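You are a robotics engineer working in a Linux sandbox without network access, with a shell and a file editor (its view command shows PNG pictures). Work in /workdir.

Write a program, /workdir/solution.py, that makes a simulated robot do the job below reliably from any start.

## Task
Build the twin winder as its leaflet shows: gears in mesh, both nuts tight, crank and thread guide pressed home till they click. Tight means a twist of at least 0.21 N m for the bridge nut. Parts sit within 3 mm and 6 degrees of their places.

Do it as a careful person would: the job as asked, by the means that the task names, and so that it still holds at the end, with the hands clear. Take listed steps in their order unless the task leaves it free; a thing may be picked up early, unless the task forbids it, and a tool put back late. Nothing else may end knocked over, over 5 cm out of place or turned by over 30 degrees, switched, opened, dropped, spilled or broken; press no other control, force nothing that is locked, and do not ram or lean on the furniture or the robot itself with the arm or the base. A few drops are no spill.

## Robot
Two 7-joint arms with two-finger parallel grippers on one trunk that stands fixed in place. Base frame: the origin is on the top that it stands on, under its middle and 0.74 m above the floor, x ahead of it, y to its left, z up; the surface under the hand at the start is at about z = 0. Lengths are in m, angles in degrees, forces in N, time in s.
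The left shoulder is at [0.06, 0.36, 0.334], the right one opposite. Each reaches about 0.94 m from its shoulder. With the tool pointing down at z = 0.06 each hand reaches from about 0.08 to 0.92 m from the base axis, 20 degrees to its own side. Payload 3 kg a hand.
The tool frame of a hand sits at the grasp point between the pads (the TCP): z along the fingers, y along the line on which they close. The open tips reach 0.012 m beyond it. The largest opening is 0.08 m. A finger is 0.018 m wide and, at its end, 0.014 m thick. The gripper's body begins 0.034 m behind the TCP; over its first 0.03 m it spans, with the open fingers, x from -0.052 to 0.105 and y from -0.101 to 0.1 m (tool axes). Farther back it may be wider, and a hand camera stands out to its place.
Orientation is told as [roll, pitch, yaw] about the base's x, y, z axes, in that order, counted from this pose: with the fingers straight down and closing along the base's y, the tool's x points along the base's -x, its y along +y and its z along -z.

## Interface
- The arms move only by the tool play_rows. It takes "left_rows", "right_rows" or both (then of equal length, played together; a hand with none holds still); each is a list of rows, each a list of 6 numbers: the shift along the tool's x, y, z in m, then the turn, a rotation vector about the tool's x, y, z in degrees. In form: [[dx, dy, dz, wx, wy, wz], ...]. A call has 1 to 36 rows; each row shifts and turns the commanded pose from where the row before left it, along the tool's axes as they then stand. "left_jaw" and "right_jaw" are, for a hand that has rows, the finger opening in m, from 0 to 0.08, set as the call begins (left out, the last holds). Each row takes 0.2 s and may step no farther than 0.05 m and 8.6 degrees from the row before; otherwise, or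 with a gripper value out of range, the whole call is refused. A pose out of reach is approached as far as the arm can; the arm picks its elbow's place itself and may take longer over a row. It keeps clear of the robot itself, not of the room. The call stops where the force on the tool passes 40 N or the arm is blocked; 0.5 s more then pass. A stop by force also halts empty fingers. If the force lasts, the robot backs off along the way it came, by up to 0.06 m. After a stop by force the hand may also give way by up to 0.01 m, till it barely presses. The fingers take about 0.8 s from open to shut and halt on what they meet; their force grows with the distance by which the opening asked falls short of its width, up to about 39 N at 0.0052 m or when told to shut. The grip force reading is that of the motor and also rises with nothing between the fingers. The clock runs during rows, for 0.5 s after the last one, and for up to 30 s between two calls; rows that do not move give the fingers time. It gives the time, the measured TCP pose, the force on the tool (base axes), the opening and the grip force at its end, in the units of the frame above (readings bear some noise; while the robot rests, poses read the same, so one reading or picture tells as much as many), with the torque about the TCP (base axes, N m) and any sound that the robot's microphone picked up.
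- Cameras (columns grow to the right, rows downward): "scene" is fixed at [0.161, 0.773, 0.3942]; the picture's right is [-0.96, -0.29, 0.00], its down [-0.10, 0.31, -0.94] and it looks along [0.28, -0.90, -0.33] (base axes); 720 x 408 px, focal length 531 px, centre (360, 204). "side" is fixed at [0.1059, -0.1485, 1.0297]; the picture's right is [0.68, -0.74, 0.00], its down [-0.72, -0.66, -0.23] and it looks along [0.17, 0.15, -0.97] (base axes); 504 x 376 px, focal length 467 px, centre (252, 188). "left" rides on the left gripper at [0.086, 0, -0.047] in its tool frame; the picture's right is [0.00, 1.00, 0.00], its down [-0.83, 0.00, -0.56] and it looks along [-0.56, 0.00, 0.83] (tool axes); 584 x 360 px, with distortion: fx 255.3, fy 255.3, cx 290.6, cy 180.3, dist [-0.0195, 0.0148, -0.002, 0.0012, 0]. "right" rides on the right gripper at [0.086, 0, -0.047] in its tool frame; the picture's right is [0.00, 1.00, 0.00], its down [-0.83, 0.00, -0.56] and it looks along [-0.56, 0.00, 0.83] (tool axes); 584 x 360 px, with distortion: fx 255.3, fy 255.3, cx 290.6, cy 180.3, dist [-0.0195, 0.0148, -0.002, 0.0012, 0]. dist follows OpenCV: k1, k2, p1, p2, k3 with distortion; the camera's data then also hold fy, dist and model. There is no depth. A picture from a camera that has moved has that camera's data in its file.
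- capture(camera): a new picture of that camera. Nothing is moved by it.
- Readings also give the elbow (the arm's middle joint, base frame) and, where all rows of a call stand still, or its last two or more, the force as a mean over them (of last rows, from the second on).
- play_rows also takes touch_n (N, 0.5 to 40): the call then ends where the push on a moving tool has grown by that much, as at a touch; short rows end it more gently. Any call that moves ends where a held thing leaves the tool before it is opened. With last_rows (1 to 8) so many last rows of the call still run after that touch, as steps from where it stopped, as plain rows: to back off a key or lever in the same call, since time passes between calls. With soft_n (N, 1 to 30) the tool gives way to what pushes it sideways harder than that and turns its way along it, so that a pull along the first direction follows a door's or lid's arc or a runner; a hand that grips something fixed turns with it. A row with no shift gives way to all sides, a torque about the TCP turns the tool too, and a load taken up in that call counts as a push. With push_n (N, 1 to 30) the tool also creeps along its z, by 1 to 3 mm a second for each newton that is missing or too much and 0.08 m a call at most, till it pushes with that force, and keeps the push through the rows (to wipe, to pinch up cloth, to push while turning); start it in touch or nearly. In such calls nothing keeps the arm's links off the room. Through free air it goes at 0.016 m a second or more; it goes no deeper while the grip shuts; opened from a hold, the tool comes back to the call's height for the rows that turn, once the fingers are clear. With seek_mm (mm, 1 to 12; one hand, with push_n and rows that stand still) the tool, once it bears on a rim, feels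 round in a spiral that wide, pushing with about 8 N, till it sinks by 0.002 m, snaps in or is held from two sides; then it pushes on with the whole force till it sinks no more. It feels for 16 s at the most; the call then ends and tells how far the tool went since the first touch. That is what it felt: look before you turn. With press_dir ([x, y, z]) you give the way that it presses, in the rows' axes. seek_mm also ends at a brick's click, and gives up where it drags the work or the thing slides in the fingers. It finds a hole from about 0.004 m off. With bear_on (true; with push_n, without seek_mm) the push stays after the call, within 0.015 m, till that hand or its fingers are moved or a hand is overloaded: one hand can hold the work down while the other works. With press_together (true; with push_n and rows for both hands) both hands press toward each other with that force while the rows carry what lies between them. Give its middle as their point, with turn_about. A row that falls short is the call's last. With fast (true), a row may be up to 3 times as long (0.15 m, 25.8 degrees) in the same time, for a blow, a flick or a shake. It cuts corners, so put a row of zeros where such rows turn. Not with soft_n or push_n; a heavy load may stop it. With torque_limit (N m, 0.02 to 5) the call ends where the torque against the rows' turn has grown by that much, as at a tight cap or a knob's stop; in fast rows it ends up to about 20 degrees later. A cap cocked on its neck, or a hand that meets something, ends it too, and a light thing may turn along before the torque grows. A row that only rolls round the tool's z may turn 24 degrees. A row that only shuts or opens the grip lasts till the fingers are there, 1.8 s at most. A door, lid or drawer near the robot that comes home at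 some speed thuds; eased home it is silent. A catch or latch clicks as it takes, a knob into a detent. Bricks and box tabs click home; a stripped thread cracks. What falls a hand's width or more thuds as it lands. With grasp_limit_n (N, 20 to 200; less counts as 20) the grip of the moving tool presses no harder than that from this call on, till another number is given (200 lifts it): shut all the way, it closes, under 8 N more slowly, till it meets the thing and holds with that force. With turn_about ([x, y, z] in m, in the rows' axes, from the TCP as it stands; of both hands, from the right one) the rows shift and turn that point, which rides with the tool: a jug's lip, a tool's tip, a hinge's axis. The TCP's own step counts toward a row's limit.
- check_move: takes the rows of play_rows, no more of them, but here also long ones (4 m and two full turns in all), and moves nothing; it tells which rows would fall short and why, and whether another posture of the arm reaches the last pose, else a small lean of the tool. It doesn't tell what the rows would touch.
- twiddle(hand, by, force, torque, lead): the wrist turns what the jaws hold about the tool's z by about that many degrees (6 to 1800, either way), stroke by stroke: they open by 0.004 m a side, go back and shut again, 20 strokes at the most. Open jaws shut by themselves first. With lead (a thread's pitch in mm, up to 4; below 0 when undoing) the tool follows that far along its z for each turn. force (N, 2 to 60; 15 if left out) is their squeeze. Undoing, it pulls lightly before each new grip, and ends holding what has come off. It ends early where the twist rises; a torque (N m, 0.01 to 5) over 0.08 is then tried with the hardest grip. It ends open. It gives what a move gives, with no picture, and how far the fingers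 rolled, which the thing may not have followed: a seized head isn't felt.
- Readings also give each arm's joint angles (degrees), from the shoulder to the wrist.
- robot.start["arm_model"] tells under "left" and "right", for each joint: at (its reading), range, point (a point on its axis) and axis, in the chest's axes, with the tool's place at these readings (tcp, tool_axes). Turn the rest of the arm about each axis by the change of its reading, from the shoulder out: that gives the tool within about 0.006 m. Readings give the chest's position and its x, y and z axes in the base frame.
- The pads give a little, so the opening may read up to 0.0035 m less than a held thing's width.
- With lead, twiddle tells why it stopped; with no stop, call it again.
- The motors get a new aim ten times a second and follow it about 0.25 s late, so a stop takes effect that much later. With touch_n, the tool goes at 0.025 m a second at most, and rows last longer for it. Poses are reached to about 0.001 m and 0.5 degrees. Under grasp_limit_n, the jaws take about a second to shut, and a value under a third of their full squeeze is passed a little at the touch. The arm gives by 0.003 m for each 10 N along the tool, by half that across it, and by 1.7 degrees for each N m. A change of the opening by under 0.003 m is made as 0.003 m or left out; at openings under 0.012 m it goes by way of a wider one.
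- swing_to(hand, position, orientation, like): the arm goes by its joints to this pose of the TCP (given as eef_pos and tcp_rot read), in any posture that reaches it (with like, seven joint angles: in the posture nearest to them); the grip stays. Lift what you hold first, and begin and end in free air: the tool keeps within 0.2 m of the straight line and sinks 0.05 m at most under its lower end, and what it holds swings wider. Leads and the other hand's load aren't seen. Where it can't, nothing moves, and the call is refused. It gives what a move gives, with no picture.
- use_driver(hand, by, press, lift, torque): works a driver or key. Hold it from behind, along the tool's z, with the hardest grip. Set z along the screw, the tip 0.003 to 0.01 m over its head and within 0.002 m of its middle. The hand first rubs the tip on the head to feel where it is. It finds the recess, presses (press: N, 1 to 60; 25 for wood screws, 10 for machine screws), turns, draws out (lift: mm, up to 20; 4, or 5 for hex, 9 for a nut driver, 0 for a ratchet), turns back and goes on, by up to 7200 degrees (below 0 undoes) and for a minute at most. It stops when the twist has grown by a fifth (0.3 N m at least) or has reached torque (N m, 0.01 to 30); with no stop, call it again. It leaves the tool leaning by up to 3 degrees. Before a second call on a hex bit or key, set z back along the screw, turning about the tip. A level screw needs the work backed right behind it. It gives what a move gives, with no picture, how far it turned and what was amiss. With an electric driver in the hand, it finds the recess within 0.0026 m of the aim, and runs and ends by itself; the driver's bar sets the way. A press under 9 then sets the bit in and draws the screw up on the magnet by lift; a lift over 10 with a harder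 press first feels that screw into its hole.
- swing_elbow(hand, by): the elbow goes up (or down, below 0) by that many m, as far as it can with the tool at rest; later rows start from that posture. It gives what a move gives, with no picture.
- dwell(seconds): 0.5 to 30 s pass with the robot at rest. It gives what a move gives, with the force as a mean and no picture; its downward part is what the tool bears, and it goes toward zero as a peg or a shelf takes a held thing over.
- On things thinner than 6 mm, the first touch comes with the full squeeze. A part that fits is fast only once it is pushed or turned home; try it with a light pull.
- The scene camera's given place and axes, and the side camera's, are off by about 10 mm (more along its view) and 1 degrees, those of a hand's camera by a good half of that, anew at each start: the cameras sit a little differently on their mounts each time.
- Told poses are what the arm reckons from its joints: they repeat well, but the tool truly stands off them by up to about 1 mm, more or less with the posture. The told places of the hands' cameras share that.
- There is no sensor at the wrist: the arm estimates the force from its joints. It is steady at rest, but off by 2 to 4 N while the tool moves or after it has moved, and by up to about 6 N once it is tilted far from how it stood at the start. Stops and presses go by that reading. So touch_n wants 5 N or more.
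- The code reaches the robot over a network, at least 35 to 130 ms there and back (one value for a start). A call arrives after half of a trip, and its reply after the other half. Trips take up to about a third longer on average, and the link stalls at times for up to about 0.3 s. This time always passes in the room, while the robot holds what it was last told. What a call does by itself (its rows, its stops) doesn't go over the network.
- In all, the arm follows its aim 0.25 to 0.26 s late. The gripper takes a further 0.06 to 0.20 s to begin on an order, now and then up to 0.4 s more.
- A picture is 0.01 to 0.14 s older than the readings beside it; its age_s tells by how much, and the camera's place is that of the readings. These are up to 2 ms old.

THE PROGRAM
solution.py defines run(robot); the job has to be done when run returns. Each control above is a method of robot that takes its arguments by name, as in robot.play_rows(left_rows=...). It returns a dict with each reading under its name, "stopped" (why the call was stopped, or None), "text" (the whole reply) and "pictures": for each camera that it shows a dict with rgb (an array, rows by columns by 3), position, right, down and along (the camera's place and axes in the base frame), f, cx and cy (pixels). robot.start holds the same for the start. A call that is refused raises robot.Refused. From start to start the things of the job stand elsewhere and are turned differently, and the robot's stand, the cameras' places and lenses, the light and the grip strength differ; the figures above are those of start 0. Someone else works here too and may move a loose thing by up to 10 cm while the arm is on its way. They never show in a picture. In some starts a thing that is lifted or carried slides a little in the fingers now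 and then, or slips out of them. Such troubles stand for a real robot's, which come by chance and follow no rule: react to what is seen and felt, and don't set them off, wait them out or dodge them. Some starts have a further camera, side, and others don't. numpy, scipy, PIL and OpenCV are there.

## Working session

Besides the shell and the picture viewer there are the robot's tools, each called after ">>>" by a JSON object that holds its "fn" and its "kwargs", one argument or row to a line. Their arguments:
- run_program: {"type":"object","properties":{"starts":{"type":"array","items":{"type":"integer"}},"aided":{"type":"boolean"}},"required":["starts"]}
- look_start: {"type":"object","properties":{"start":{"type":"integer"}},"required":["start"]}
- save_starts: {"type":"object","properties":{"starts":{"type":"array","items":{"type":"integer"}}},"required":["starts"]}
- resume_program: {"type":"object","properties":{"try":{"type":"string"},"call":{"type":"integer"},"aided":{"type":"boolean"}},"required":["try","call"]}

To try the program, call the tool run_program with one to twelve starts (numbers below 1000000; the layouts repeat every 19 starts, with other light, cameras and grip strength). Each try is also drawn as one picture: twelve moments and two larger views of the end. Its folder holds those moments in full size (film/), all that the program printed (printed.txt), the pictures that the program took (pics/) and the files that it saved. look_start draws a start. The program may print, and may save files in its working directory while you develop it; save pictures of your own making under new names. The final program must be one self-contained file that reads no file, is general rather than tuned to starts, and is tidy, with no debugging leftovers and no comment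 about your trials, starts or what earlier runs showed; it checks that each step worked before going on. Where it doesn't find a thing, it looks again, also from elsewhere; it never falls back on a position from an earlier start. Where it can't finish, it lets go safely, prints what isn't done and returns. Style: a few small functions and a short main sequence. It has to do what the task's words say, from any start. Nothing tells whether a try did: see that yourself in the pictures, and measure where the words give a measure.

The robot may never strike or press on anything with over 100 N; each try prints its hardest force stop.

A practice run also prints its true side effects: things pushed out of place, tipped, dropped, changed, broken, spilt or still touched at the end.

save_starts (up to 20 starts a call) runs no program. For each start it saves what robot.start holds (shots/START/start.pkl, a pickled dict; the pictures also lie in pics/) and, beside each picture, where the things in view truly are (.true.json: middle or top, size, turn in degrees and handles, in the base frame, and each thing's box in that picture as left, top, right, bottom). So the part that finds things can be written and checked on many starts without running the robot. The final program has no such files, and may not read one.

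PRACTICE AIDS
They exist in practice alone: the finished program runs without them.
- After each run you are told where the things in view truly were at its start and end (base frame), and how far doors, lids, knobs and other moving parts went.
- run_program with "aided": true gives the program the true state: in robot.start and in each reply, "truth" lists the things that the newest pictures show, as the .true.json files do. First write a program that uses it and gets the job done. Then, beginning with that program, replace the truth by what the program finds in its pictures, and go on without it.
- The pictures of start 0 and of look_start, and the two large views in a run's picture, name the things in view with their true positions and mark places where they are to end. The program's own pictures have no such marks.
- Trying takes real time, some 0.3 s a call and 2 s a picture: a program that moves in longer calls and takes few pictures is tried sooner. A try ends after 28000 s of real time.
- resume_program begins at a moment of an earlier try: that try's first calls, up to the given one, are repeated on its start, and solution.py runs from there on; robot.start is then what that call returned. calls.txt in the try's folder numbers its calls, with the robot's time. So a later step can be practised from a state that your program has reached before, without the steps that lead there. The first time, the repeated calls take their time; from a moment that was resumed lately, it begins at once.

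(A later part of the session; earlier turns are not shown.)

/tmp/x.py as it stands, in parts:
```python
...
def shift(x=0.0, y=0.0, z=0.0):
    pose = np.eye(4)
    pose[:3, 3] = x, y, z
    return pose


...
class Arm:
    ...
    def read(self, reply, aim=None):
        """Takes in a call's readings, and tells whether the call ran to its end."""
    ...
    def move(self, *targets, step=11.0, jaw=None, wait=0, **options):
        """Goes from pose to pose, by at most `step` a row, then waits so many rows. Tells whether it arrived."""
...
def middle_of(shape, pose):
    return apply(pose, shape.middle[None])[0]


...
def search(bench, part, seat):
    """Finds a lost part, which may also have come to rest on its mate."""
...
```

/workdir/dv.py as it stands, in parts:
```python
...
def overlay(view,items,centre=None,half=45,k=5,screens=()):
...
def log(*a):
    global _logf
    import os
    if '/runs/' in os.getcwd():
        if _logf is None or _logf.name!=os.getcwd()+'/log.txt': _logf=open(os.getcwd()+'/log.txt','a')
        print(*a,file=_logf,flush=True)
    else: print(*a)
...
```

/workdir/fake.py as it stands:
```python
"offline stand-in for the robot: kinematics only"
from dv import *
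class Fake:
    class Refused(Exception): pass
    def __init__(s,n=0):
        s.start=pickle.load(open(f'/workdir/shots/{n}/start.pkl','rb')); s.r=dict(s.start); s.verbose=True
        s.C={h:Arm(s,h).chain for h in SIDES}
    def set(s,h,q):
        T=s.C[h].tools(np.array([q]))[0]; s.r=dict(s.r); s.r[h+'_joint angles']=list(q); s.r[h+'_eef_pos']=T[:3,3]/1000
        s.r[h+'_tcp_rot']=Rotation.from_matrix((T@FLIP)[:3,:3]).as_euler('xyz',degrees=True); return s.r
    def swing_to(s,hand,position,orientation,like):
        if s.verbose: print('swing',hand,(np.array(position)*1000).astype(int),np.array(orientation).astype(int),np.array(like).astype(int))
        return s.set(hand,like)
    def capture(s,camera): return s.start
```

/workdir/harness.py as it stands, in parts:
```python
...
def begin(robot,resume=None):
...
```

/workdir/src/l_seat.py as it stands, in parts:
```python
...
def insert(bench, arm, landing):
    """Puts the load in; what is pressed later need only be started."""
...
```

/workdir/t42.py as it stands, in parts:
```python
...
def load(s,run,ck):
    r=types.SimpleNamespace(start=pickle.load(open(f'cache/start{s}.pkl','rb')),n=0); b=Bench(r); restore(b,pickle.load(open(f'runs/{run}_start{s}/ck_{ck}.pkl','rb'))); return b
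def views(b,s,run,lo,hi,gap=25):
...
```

View /workdir/v/a.png

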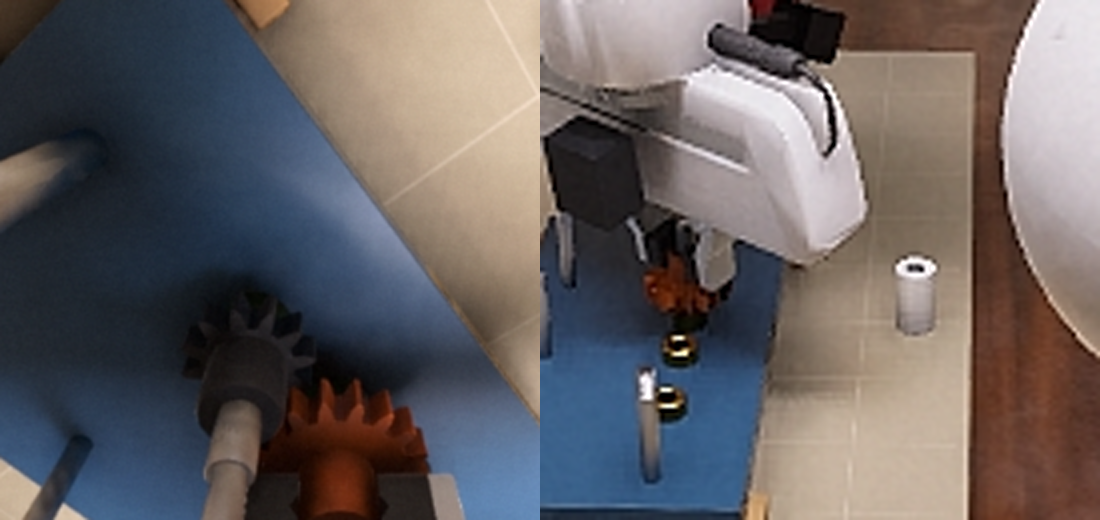

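```bash
cd /workdir && python3 - <<'EOF'
import glob,re,collections
n=0
for f in sorted(glob.glob('/workdir/runs/034_start*/log.txt')+glob.glob('/workdir/runs/026_start*/log.txt')+glob.glob('/workdir/runs/044_start*/log.txt')):
    T=open(f).read(); o=[]
    for seg,kind in re.findall(r'(.*?)== CHECKPOINT \d+ ([a-z ]+)\n',T,re.S):
        if 'gear' in kind:
            n+=1; h=['/'.join(re.findall(r'height (\S+)',s)) for s in seg.split('want')[1:]]
            if len(' '.join(h))>5 and '67' not in f: print(f[14:-8],kind,' '.join(h)[:100],re.findall(r'seated (.*)',seg))
            elif float(re.findall(r'seated (\S+)',seg)[-1])<.55: print(f[14:-8],kind,re.findall(r'seated (.*)',seg))
print(n)
EOF
cat > solution.py <<'EOF'
import sys
sys.path.insert(0,'/workdir')
from harness import *
def tr(robot):
    t=robot.capture(camera='right').get('truth'); t=t['things'] if isinstance(t,dict) else t
    print([(x['name'][:7],x['centre'],x['yaw']) for x in t if abs(x['centre'][0]-.318)<.02 and -.08<x['centre'][1]<-.03 and 'gear' in x['name']])
def run(robot):
    b=begin(robot,('044_start67',170)); arm=b.arms[1]; arm.read(b.robot.start)
    for away in (0.7,0.7,0.7):
        t=shift(y=away)@arm.tool
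        arm.move(shift(z=2)@arm.tool,shift(z=2)@t,step=2.5); arm.move(shift(z=-12)@t,step=2.5,touch_n=6)
        print(arm.reply['right_eef_pos'],arm.reply['right_force']); tr(robot)
        if arm.tool[2,3]<60: break
EOF
```

```text
026_start19 idler gear ['0.52 0.0']
026_start26 spindle gear ['0.53 0.0']
026_start26 big gear 7.5/7.4/8.4/8.5/0.4 ['0.62 0.0']
026_start27 idler gear 7.9/7.2/7.7/7.6/-0.1 ['0.64 1.0']
026_start28 idler gear 6.8/7.6/6.9/7.1/6.1/2.9 2.7/0.8 ['0.36 0.0']
026_start29 spindle gear 11.7/-0.1 ['0.56 0.0']
026_start29 idler gear 6.5/-0.2 ['0.52 0.0']
026_start31 idler gear ['0.47 0.0']
026_start34 idler gear ['0.41 0.0']
026_start34 big gear 1.2/1.2 ['0.67 0.0']
034_start36 big gear 8.2/7.8/7.7/7.9/7.6/7.2 7.8/7.7/8.1/7.4/7.5/6.7 0.1 ['0.69 0.0']
034_start40 idler gear ['0.5 1.5']
034_start40 big gear 1.7/1.7 ['0.67 0.0']
034_start41 spindle gear 11.3/-0.2 ['0.57 0.0']
034_start42 idler gear ['0.49 0.0']
034_start42 big gear 1.1/1.1 ['0.53 0.0']
034_start43 idler gear ['0.47 0.0']
034_start44 big gear 14.3 14.5 14.6 14.6 14.6 14.5 12.5/0.6 ['0.64 3.0']
034_start47 idler gear ['0.5 1.5']
034_start49 idler gear 7.6/0.4 ['0.67 0.0']
044_start52 big gear 7.5/8.0/8.6/8.5/0.8 ['0.66 0.0']
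044_start53 idler gear ['0.53 1.0']
044_start53 big gear 8.9/8.7/8.9/8.8/8.3/8.1/8.0/7.6/7.7/7.5 14.8 1.2/1.1/1.2/1.2/1.2 ['0.44 0.0']
044_start55 spindle gear ['0.52 0.0']
044_start62 idler gear 1.0/1.0/1.0 ['0.68 0.0']
044_start62 spindle gear 7.9/7.4/7.0/7.0/7.0/6.8/6.7/6.6/6.5/6.7 7.0/7.1/6.8/7.1/7.0/6.8/6.6/6.6/6.5/6.6 6.5/6.5/6.7/6.6/6.5/ ['0.7 0.5']
044_start63 idler gear ['0.4 0.0']
044_start63 big gear 1.6/1.5/1.2 ['0.68 3.5']
044_start64 spindle gear ['0.45 0.0']
044_start65 spindle gear 10.7/-0.2 ['0.56 0.0']
044_start66 spindle gear 11.1/0.1 ['0.6 0.0']
044_start66 idler gear ['0.45 0.0']
044_start66 big gear 0.8/0.8/0.7 ['0.76 2.5']
044_start67 idler gear ['0.4 0.5']
132
```

>>> {"fn": "resume_program", "kwargs": {
  "try": "044_start67",
  "call": 185,
  "aided": true
}}

```text
start 67: the program ran to its end; ended at 362 s after 9 calls; force stops 0; side effects: tw idler is still touched; picture: runs/046_start67/film.png
truly, at the start (base frame, m): brass bush middle [0.153, 0.236, 0.009], turned 2.0 degrees; brass bush middle [0.34, 0.159, 0.018], turned 60.0 degrees; brass bush middle [0.487, 0.173, 0.018], turned -147.0 degrees; brass bush middle [0.425, 0.084, 0.018], turned 77.0 degrees; big gear middle [0.3, 0.29, 0.046], turned 53.0 degrees; spindle gear middle [0.178, 0.285, 0.033], turned 94.0 degrees; idler gear middle [0.152, 0.127, 0.025], turned -81.0 degrees; spindle gear middle [0.441, 0.278, 0.042], turned 151.0 degrees; bridge bar middle [0.465, -0.02, 0.023], turned -90.0 degrees; spacer tube middle [0.216, -0.066, 0.025], turned 129.0 degrees; red thread bobbin middle [0.295, -0.25, 0.016], turned -90.0 degrees; red thread reel middle [0.312, -0.402, 0.024], turned 174.0 degrees; spacer tube middle [0.277, -0.199,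 0.025], turned -123.0 degrees; green thread bobbin middle [0.159, -0.251, 0.007], turned 21.0 degrees; green thread reel middle [0.333, -0.323, 0.033], turned 14.0 degrees; bridge nut middle [0.379, -0.234, 0.016], turned -105.0 degrees
truly, at the end (base frame, m): brass bush middle [0.318, -0.07, 0.024], turned 86.0 degrees; brass bush middle [0.318, -0.01, 0.024], turned 67.0 degrees; brass bush middle [0.318, 0.032, 0.024], turned -116.0 degrees; big gear middle [0.3, 0.29, 0.046], turned 53.0 degrees; spindle gear middle [0.178, 0.285, 0.033], turned 94.0 degrees; idler gear middle [0.317, -0.039, 0.044], turned -40.0 degrees; spindle gear middle [0.318, -0.07, 0.052], turned 30.0 degrees; bridge bar middle [0.465, -0.02, 0.023], turned -90.0 degrees; spacer tube middle [0.216, -0.066, 0.025], turned 129.0 degrees; red thread reel middle [0.312, -0.402, 0.024], turned 174.0 degrees; bridge nut middle [0.459, -0.19, 0.016], turned 12.0 degrees; winder base middle [0.34, -0.02, 0.043], turned -90.0 degrees; twin winder work board middle [0.345, -0.02, 0.013], turned -90.0 degrees; twin winder leaflet middle [0.613, -0.02, 0.133], turned -90.0 degrees
[0.3182, -0.0395, 0.0642] [-1.0, -0.9, 1.1]
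[('idler g', [0.318, -0.041, 0.052], -40.0), ('spindle', [0.318, -0.069, 0.052], 30.0)]
[0.3184, -0.0393, 0.0638] [-1.4, -1.1, 0.8]
[('idler g', [0.318, -0.04, 0.051], -40.0), ('spindle', [0.319, -0.068, 0.052], 29.0)]
[0.318, -0.0382, 0.0567] [-1.1, -1.5, 0.0]
[('idler g', [0.317, -0.039, 0.044], -40.0), ('spindle', [0.318, -0.07, 0.052], 30.0)]
```

```bash
cd /workdir && ./mk >/dev/null; grep -B34 "#95 t191" runs/044_start67/log.txt | grep -v -E "swing|posture|capture|want|plate|free" | sed -E 's/ t[0-9.]+ w[0-9]+ play_//' | cut -c1-110 | tail -20; cat > t51.py <<'EOF'
from t42 import *
import sys
def seated_view(run,s,ck):
    b=load(s,run,ck); T=open(f'runs/{run}_start{s}/log.txt').read()
    k=len(re.findall(r'capture',T.split(f'== CHECKPOINT {ck} ')[0]))
    fs=sorted(f for f in glob.glob(f'runs/{run}_start{s}/pics/*.png') if not f.split('/')[-1].startswith('000'))
    fs.sort(key=lambda f:int(f.split('/')[-1].split('_')[0]))
    n=int(fs[k-1].split('/')[-1].split('_')[0]); return b,views(b,s,run,n,n,22)[0],[p for p in b.parts if p.fitted][-1]
if __name__=='__main__':
    ims=[]
    for run,s in (('044',67),('044',63),('044',66),('026',28),('044',62)):
        ck=int(re.search(r'CHECKPOINT (\d+) idler',open(f'runs/{run}_start{s}/log.txt').read())[1])
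        b,v,p=seated_view(run,s,ck); ims.append(overlay(v,[(p.shape,p.pose)],middle_of(p.shape,p.pose),45,3))
    cv2.imwrite('v/a.png',np.hstack(ims)[...,::-1])
EOF
python3 t51.py
```

```text
plan bush [153. 236.  -0.] 0 seat 0 3.5 right slant 15 14 at [ 1. -1. 26.] 30 [ 69  17   9 123  17  30 -66]
    #78 r {'right_jaw': 0.03} [159.7 228.4  61.6] F [0.3, -0.9, 1.0] gap 30.2 
  locate 0.79 [-0.18 -0.24 -0.  ] [-0. -0.  0.]
    #80 r {'touch_n': 9} [153.2 236.6  24.5] F [-0.4, -0.6, -0.1] gap 30.2 
    #81 r {'right_jaw': 0.0} [153.2 236.6  24.5] F [-0.6, -0.5, 0.1] gap 14.8 
    #82 r  [153.1 235.9 172.5] F [-0.2, -0.9, 0.6] gap 14.8 
    #84 r  [317.9 -70.1  60.9] F [0.6, -1.8, 0.5] gap 14.8 
  hand [ 0.71 -0.31  2.86  0.01 -0.12 -0.02] 0.5
    #86 r  [317.9 -69.3  58.1] F [-0.2, -0.4, 0.0] gap 14.8 
    #87 r {'touch_n': 6} [318.3 -69.6  45.9] F [-0.3, -0.1, 1.8] gap 14.8 STOP 8: touch
  height 3.4
    #88 r {'push_n': 7} [318.9 -69.3  42.1] F [-2.1, -2.7, 7.3] gap 14.8 
  height -0.4
    #89 r {'right_jaw': 0.023} [318.9 -69.3  42. ] F [-0.7, -1.2, 0.6] gap 22.7 
    #90 r  [328.7 -60.8 173.1] F [-0.8, -1.3, -0.6] gap 22.7 
    #92 r {'right_jaw': 0.0} [318.3 -69.5  58.9] F [-0.8, 0.2, 0.1] gap 0.0 
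    #93 r {'touch_n': 12} [318.1 -69.6  47.9] F [-1.1, -0.4, 0.4] gap 0.0 STOP 10: touch
  pressed 3.7 
    #94 r  [318.2 -69.8  54.1] F [-0.6, 0.0, -0.4] gap 0.0 
    #95 r {'touch_n': 19} [317.8 -70.   45.1] F [0.8, -0.2, 0.3] gap 0.0 | STOP 13: the force on the tool passTraceback (most recent call last):
  File "/workdir/t51.py", line 13, in <module>
    b,v,p=seated_view(run,s,ck); ims.append(overlay(v,[(p.shape,p.pose)],middle_of(p.shape,p.pose),45,3))
          ~~~~~~~~~~~^^^^^^^^^^
  File "/workdir/t51.py", line 8, in seated_view
    n=int(fs[k-1].split('/')[-1].split('_')[0]); return b,views(b,s,run,n,n,22)[0],[p for p in b.parts if p.fitted][-1]
          ~~^^^^^
IndexError: list index out of range
```

View /workdir/v/a.png

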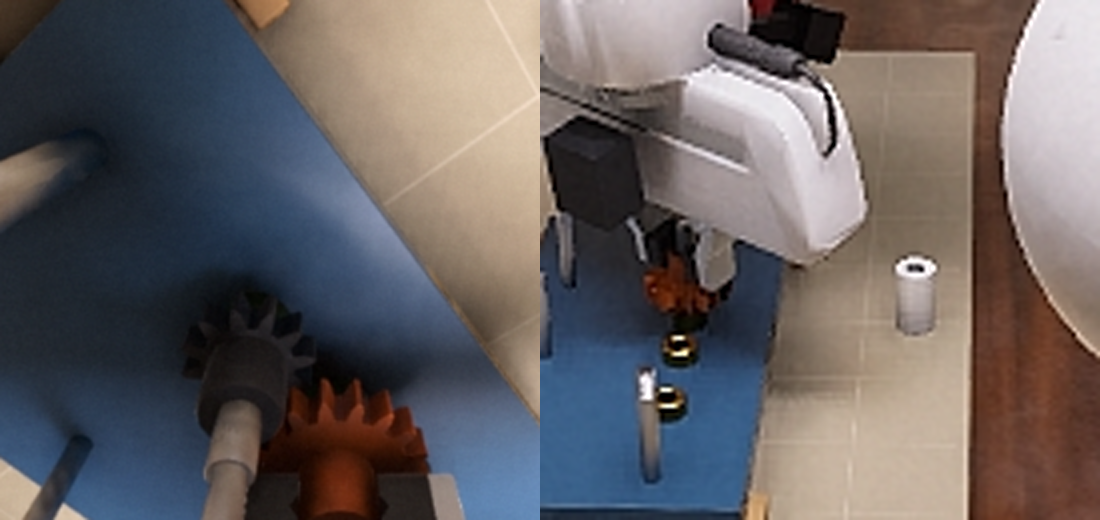

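```bash
cd /workdir && ls src && wc -l src/*.py && cat src/l_seat.py
```

```text
a_geom.py
b_shape.py
c_kit.py
d_see.py
f_arm.py
g_robot.py
h_bench.py
i_survey.py
j_plan.py
k_hold.py
l_seat.py
m_main.py
   61 src/a_geom.py
  134 src/b_shape.py
   98 src/c_kit.py
  207 src/d_see.py
  146 src/f_arm.py
  101 src/g_robot.py
  119 src/h_bench.py
  178 src/i_survey.py
  252 src/j_plan.py
  179 src/k_hold.py
  125 src/l_seat.py
   87 src/m_main.py
 1687 total

# ---------------------------------------------------------------- putting a part in its place

NUT_TORQUE = 0.26
# Where to aim in one try after another: across the hand camera's view and along it, where it judges less well.
AIMS = np.array(sorted(flat_grid(3)[:, :2], key=lambda aim: norm(aim * [1.9, 1]))) * [0.7, 0.85] - [0, 0.3]


def sight_plate(bench, view, screens=()):
    """The plate's pose as this view has it."""
    def moved(x, _=None):
        return bench.plate @ shift(*x[:2]) @ turn(z=x[2])

    found = fit(PLATE, [view], moved, [2, 2, 0.5], [5, 3, 2, 2], [*bench.things()[3:], *screens])
    log("  plate", found)
    return moved(found)


def enter(bench, arm, place, aside):
    """Lowers the load onto its mate, aiming that far aside, till it bears. Tells the tool's pose when it is home."""
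    part, entry = arm.load, arm.load.fit.entry
    check_hold(arm)
    arm.move(shift(z=entry + 12) @ bench.plate @ place @ inv(arm.in_hand), wait=1)
    check_hold(arm)
    view = bench.view(arm)
    sight_load(arm, view)
    plate = sight_plate(bench, view, [(part.shape, arm.tool @ arm.in_hand)])
    shot(bench, view, [(part.shape, arm.tool @ arm.in_hand), (PLATE, plate)])
    home = shift(*turn(z=yaw_of(view.pose))[:2, :2] @ aside) @ plate @ place @ inv(arm.in_hand)
    log("  want", (inv(arm.told_error) @ home)[:3, 3])
    arm.move(arm.lag() @ shift(z=entry + 5) @ home, step=2.5)
    arm.move(*(arm.lag() @ shift(z=height) @ home for height in (entry + 2.5, -4)), step=2.5, touch_n=6)
    log("  height", round((arm.tool - home)[2, 3], 1))
    check_hold(arm)
    if norm((arm.tool - home)[:2, 3]) > 3.5:
        raise Setback(f"the {part.kind} has come down beside its place")
    return home


def work_down(arm, home):
    """Twists the load under a push till it is home. A wheel that stands on its neighbour's teeth is turned first."""
    way = arm.load.fit
    for teeth in (0.3, -0.6, 0.85, -0.4):
        if "gear" in arm.load.kind and 5 < (arm.tool - home)[2, 3] < 10:
            turned = arm.turned(teeth * arm.load.shape.period)
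            arm.move(shift(z=2) @ arm.tool, shift(z=2) @ turned, step=2.5)
            arm.move(shift(z=-12) @ turned, step=2.5, touch_n=6); log("  height", round((arm.tool - home)[2, 3], 1))
    # Near the seat the push is kept light, or a part that comes unstuck would slam home.
    for push, deep_enough in ((7, 0.8), (7, 0.8), (way.push, 6 if way.press else 2), (7, 1.2), (7, 1.2)):
        if way.push and deep_enough + 2.2 * way.clicks < (arm.tool - home)[2, 3] < way.entry - 1.5:
            arm.move(*(arm.turned(way.twist * side) for side in (1, -1, 1, -1, 0)), step=2, wait=3, push_n=push)
            log("  height", round((arm.tool - home)[2, 3], 1))


def insert(bench, arm, landing):
    """Puts the load in; what is pressed later need only be started."""
    part, seat = arm.load, carry(bench, arm, landing)
    for aside in AIMS[:part.fit.tries]:
        home = enter(bench, arm, inv(bench.plate) @ seat, aside)
        work_down(arm, home)
        check_hold(arm)
        height = (arm.tool - home)[2, 3]
        if height < (part.fit.entry - 2 if part.fit.press else 2.5):
            part.pose = shift(z=max(0, height)) @ seat @ turn(z=yaw_of(inv(seat) @ arm.tool @ arm.in_hand))
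            return
        if 1.2 < height - part.fit.entry < 8:  # It bore early, so it hangs lower in the fingers than was thought.
            arm.in_hand = inv(arm.tool) @ shift(z=part.fit.entry - height) @ arm.tool @ arm.in_hand
    raise Setback(f"the {part.kind} does not go in")


def height_over(part, seat):
    """How high the part stands over its seat; endless unless it is on its mate."""
    offset = middle_of(part.shape, part.pose) - middle_of(part.shape, seat)
    return offset[2] if norm(offset[:2]) < 2.5 and abs(part.pose[2, 2]) > 0.99 else np.inf


def press(bench, part, seat):
    """Presses on the part with the fingertips, harder if need be, and tells whether it is home."""
    height = height_over(part, seat)
    arm, tool = come_over(bench, spun(seat @ shift(z=part.fit.face + height + 12) @ FLIP), part.fit.gap)
    for force, slack in ((part.fit.press, 2.2), (part.fit.press + 7, 3.2)):
        arm.move(shift(z=-height - 18) @ tool, step=1.3, touch_n=force)
        log("  pressed", round((arm.tool - tool)[2, 3] + height, 1), arm.heard)
        off = abs((arm.tool - tool)[2, 3] + height)
        home = bench.clicked() and off < 4.5 if part.fit.clicks else off < slack
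        if home:
            break
        arm.move(shift(z=6) @ arm.tool)
    withdraw(arm)
    return home


def tighten(bench, seat):
    """Runs the nut down till it stops and adds a slow stroke in the hardest grip. Tells whether it took the twist."""
    def set_true():
        return tool @ turn(z=yaw_of(inv(tool) @ arm.tool))

    arm, tool = come_over(bench, spun(seat @ shift(z=21) @ FLIP), 42)
    for _ in range(14):
        arm.move(set_true(), step=3, touch_n=9, jaw=42)
        if not arm.read(arm.robot.twiddle(hand=arm.side, by=480, force=40, lead=1.25, torque=NUT_TORQUE)):
            break
    tight = arm.stopped_by("torque")
    arm.move(set_true() @ shift(z=3) @ turn(z=-60), step=4, jaw=38)
    arm.move(arm.aim, jaw=0, wait=2)
    end = arm.aim @ turn(z=60)
    if not tight:
        arm.move(end, step=1, torque_limit=NUT_TORQUE)
        tight = arm.stopped_by("torque")
    arm.move(end, step=1)
    arm.move(arm.aim, jaw=38, wait=2)
    withdraw(arm)
    return tight


def on_mate(part, seat, views, screens):
    """The likeliest pose of the part on the way up from its seat."""
    return best_shift(part.shape, seat, views, np.arange(0, part.fit.entry, 0.5)[:, None] * [0, 0, 1], screens)


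def is_seen_home(bench, part):
    views, screens = [bench.view(min(bench.arms, key=Arm.parked))], bench.things(part)
    pose = on_mate(part, part.pose, views, screens)
    log("  seated", round(likeness(part.shape, pose, views, screens), 2), (pose - part.pose)[2, 3])
    return (pose - part.pose)[2, 3] < 4.5 and likeness(part.shape, pose, views, screens) > 0.3
```

```bash
cd /workdir && cat src/m_main.py && cat ed.py && cat s_dev.py && cat harness.py
```

```text
# ---------------------------------------------------------------- the job


def search_views(bench, part):
    """Sets of views: round where the part was last seen, and then of everything."""
    if part.last_seen is not None:
        yield look_round(bench, (*part.last_seen[:2, 3], MAT_TOP))
    views = look_round(bench, bench.plate[:3, 3])
    for arm in sorted(bench.arms, key=Arm.parked):
        bench.park(arm.other)
        views += tour(bench, arm)
    yield views


def search(bench, part, seat):
    """Finds a lost part, which may also have come to rest on its mate."""
    for views in search_views(bench, part):
        close, screens = closest_views(views, seat[:3, 3], 6), bench.things()
        score, pose = settle(part.shape, on_mate(part, seat, close, screens), close, screens)
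        log("on mate", round(score, 2), (pose - seat)[:3, 3], len(close))
        part.pose = pose if score > 0.5 and len(close) > 2 else None
        recognise(bench, views)
        if part.pose is not None:
            log("found", part.kind, P(part.pose), getattr(part, "score", 0))
            return
    raise Setback(f"the {part.kind} is not to be seen")


def seat_for(bench, part):
    """The part's place; a wheel is turned so that its teeth fall between those of the one before."""
    wheels = [other for other in bench.parts if other.fitted and "gear" in other.kind]
    if not wheels or "gear" not in part.kind:
        return bench.plate @ part.place
    teeth = (yaw_of(inv(bench.plate) @ wheels[-1].pose) - 90) / wheels[-1].shape.period
    return bench.plate @ part.place @ turn(z=part.shape.period * (0.5 - teeth) - 90)


def advance(bench, part, seat):
    """One go at the part. Tells whether it is home."""
    if part.pose is None:
        search(bench, part, seat)
    if height_over(part, seat) > (part.fit.entry - 2 if part.fit.press else 2.5):
        arm, landing = pick(bench, part, seat)
        if not landing.on_seat:
            set_down(bench, arm, landing)
            return False
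        insert(bench, arm, landing)
        release(arm)
    tight = part.kind != "nut" or tighten(bench, seat)
    if tight and (press(bench, part, seat) if part.fit.press else is_seen_home(bench, part)):
        part.pose = shift(z=-height_over(part, seat)) @ part.pose
        return True
    part.lose(seat)
    raise Setback(f"the {part.kind} is not home")


def install(bench, part):
    seat = seat_for(bench, part)
    bench.arms[0].heard = bench.arms[1].heard = ""
    for _ in range(12):
        try:
            recover(bench)
            part.fitted = advance(bench, part, seat)
        except Setback as setback:
            print(f"Setback: {setback}."); log("SETBACK", setback)
        if part.fitted:
            checkpoint(bench, part.kind)
            return
        if sum(arm.knocks for arm in bench.arms) > 2:
            break
    raise Setback(f"the {part.kind} could not be fitted")


def run(robot):
    bench = Bench(robot)
    try:
        survey(bench)
        for part in bench.parts:
            install(bench, part)
        print("The winder is built.")
    except (Setback, robot.Refused) as trouble:
        print(f"Stopped: {trouble}. Not done:", ", ".join(part.kind for part in bench.parts if not part.fitted))
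    with contextlib.suppress(Setback, robot.Refused):
        recover(bench)
        for arm in bench.arms:
            bench.park(arm)
def sub(f,a,b):
    import glob
    if '.' not in f: f=glob.glob(f'/workdir/src/{f}_*.py')[0]
    s=open(f).read(); assert s.count(a)==1,(f,s.count(a),a); open(f,'w').write(s.replace(a,b,1))
def span(f,a,b,new):
    "replace from a up to (not including) b"
    import glob
    if '.' not in f: f=glob.glob(f'/workdir/src/{f}_*.py')[0]
    s=open(f).read(); assert s.count(a)==1,(f,s.count(a),a); i=s.index(a); j=s.index(b,i+1) if b else len(s); open(f,'w').write(s[:i]+new+s[j:])
import sys
sys.path.insert(0,'/workdir')
from harness import *
def run(robot):
    bench=begin(robot)
    try:
        for part in bench.parts:
            if not part.fitted: install(bench, part)
        print("The winder is built.")
    except (Setback, robot.Refused) as trouble:
        print(f"Stopped: {trouble}.")
    with contextlib.suppress(Setback, robot.Refused):
        recover(bench)
        for arm in bench.arms: bench.park(arm)
"dev only: logging robot proxy, checkpoints, survey cache"
from dv import *
import os,re
T0=time.time()
def short(t):
    for a,b in ((r'; the commanded pose[^|]*',''),(r'stops so far[^|]*',''),(r'the force on the tool changed by as much as was asked','touch'),(r'stopped in row (\d+) \((left|right) hand\)',r'STOP \1'),(r'the (left|right) tool went since the first touch','went')): t=re.sub(a,b,t)
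    return t
class Proxy:
    def __init__(s,r): s._r=r; s.start=r.start; s.Refused=r.Refused; s.n=0; s.quiet=False
    def __getattr__(s,k):
        f=getattr(s._r,k)
        def g(**a):
            s.n+=1
            try: r=f(**a)
            except s.Refused as e: log(f'    #{s.n} {k} REFUSED',e); s.n-=1; raise
            if k=='capture': log(f'    #{s.n} capture',a['camera']); return r
            h=a.get('hand') or ('left' if 'left_rows' in a else 'right')
            o={x:(round(y,4) if isinstance(y,float) else y) for x,y in a.items() if x not in('hand','position','orientation','like','press_dir',h+'_rows')}
            extra=short(' | '.join(l for l in r['text'].split('\n') if not re.match(r'(time|left_|right_|chest |(left|right) joints allow)',l)))
            log(f"    #{s.n} t{r['time']} w{time.time()-T0:.0f} {k[:5]} {h[0]}",o or '',np.multiply(r[h+'_eef_pos'],1000),'F',r[h+'_force'],'gap',round(r[h+'_finger_gap']*1000,1),extra[:400],*([r[h+'_joint angles'][6]] if k=='twiddle' else []))
            if k=='swing_to' and abs(np.subtract(r[h+'_joint angles'],a['like'])).max()>15: log('    posture differs',np.round(a['like']),r[h+'_joint angles'])
            return r
        return g
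def startno(): return int(re.search(r'start(\d+)',os.getcwd()).group(1))
def state(b):
    return dict(model=b.robot.start['arm_model'],plate=b.plate,n=b.robot.n,
      parts=[{k:v for k,v in vars(p).items() if k not in('shape','tried','place')} for p in b.parts],
      arms=[{k:(b.parts.index(v) if k=='load' and v else v) for k,v in vars(a).items() if k not in('robot','other','chain','reply')} for a in b.arms])
def restore(b,s,full=True):
    b.plate=s['plate']
    for p,d in zip(b.parts,s['parts']): vars(p).update(d); p.shape=SHAPES[p.kind]; p.fit=FITS[p.kind]
    for a,d in zip(b.arms,s['arms']):
        if full:
            vars(a).update(d); a.load=None if d['load'] is None else b.parts[d['load']]
        else: a.mount_error,a.palette,a.told_error=d['mount_error'],d['palette'],d['told_error']; a.read(a.reply)
def checkpoint(b,name=''):
    pickle.dump(state(b),open(f'ck_{b.robot.n}.pkl','wb')); log('== CHECKPOINT',b.robot.n,name)
import dv; dv.checkpoint=checkpoint
def begin(robot,resume=None):
    r=Proxy(robot)
    if resume:
        s=pickle.load(open(f'/workdir/runs/{resume[0]}/ck_{resume[1]}.pkl','rb'))
        base=pickle.load(open('/workdir/cache/start%d.pkl'%startno(),'rb'))
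        r.start={**base,**{k:v for k,v in robot.start.items()}}; r.n=s['n']; b=Bench(r); restore(b,s); return b
    os.makedirs('/workdir/cache',exist_ok=True)
    pickle.dump({k:v for k,v in robot.start.items() if k!='pictures'},open('/workdir/cache/start%d.pkl'%startno(),'wb'))
    b=Bench(r); f='/workdir/cache/survey%d.pkl'%startno()
    if os.path.exists(f): restore(b,pickle.load(open(f,'rb')),False)
    else:
        V=survey(b); pickle.dump(state(b),open(f,'wb'))
        pickle.dump({a.side:(a.mount_error,b.plate,[dict(rgb=x.rgb,lens=x.lens,told=a.told_error@x.told,screens=[p for s,p in x.screens if s is not LEAFLET]) for x in V if x.palette is a.palette]) for a in b.arms},open('survey.pkl','wb'))
        for a in b.arms: log('mount',P(a.mount_error),a.told_error[:3,3])
        log('plate',P(b.plate))
    for p in b.parts: log('part',p.kind,None if p.pose is None else P(p.pose),round(getattr(p,'score',0),2))
    return b
```

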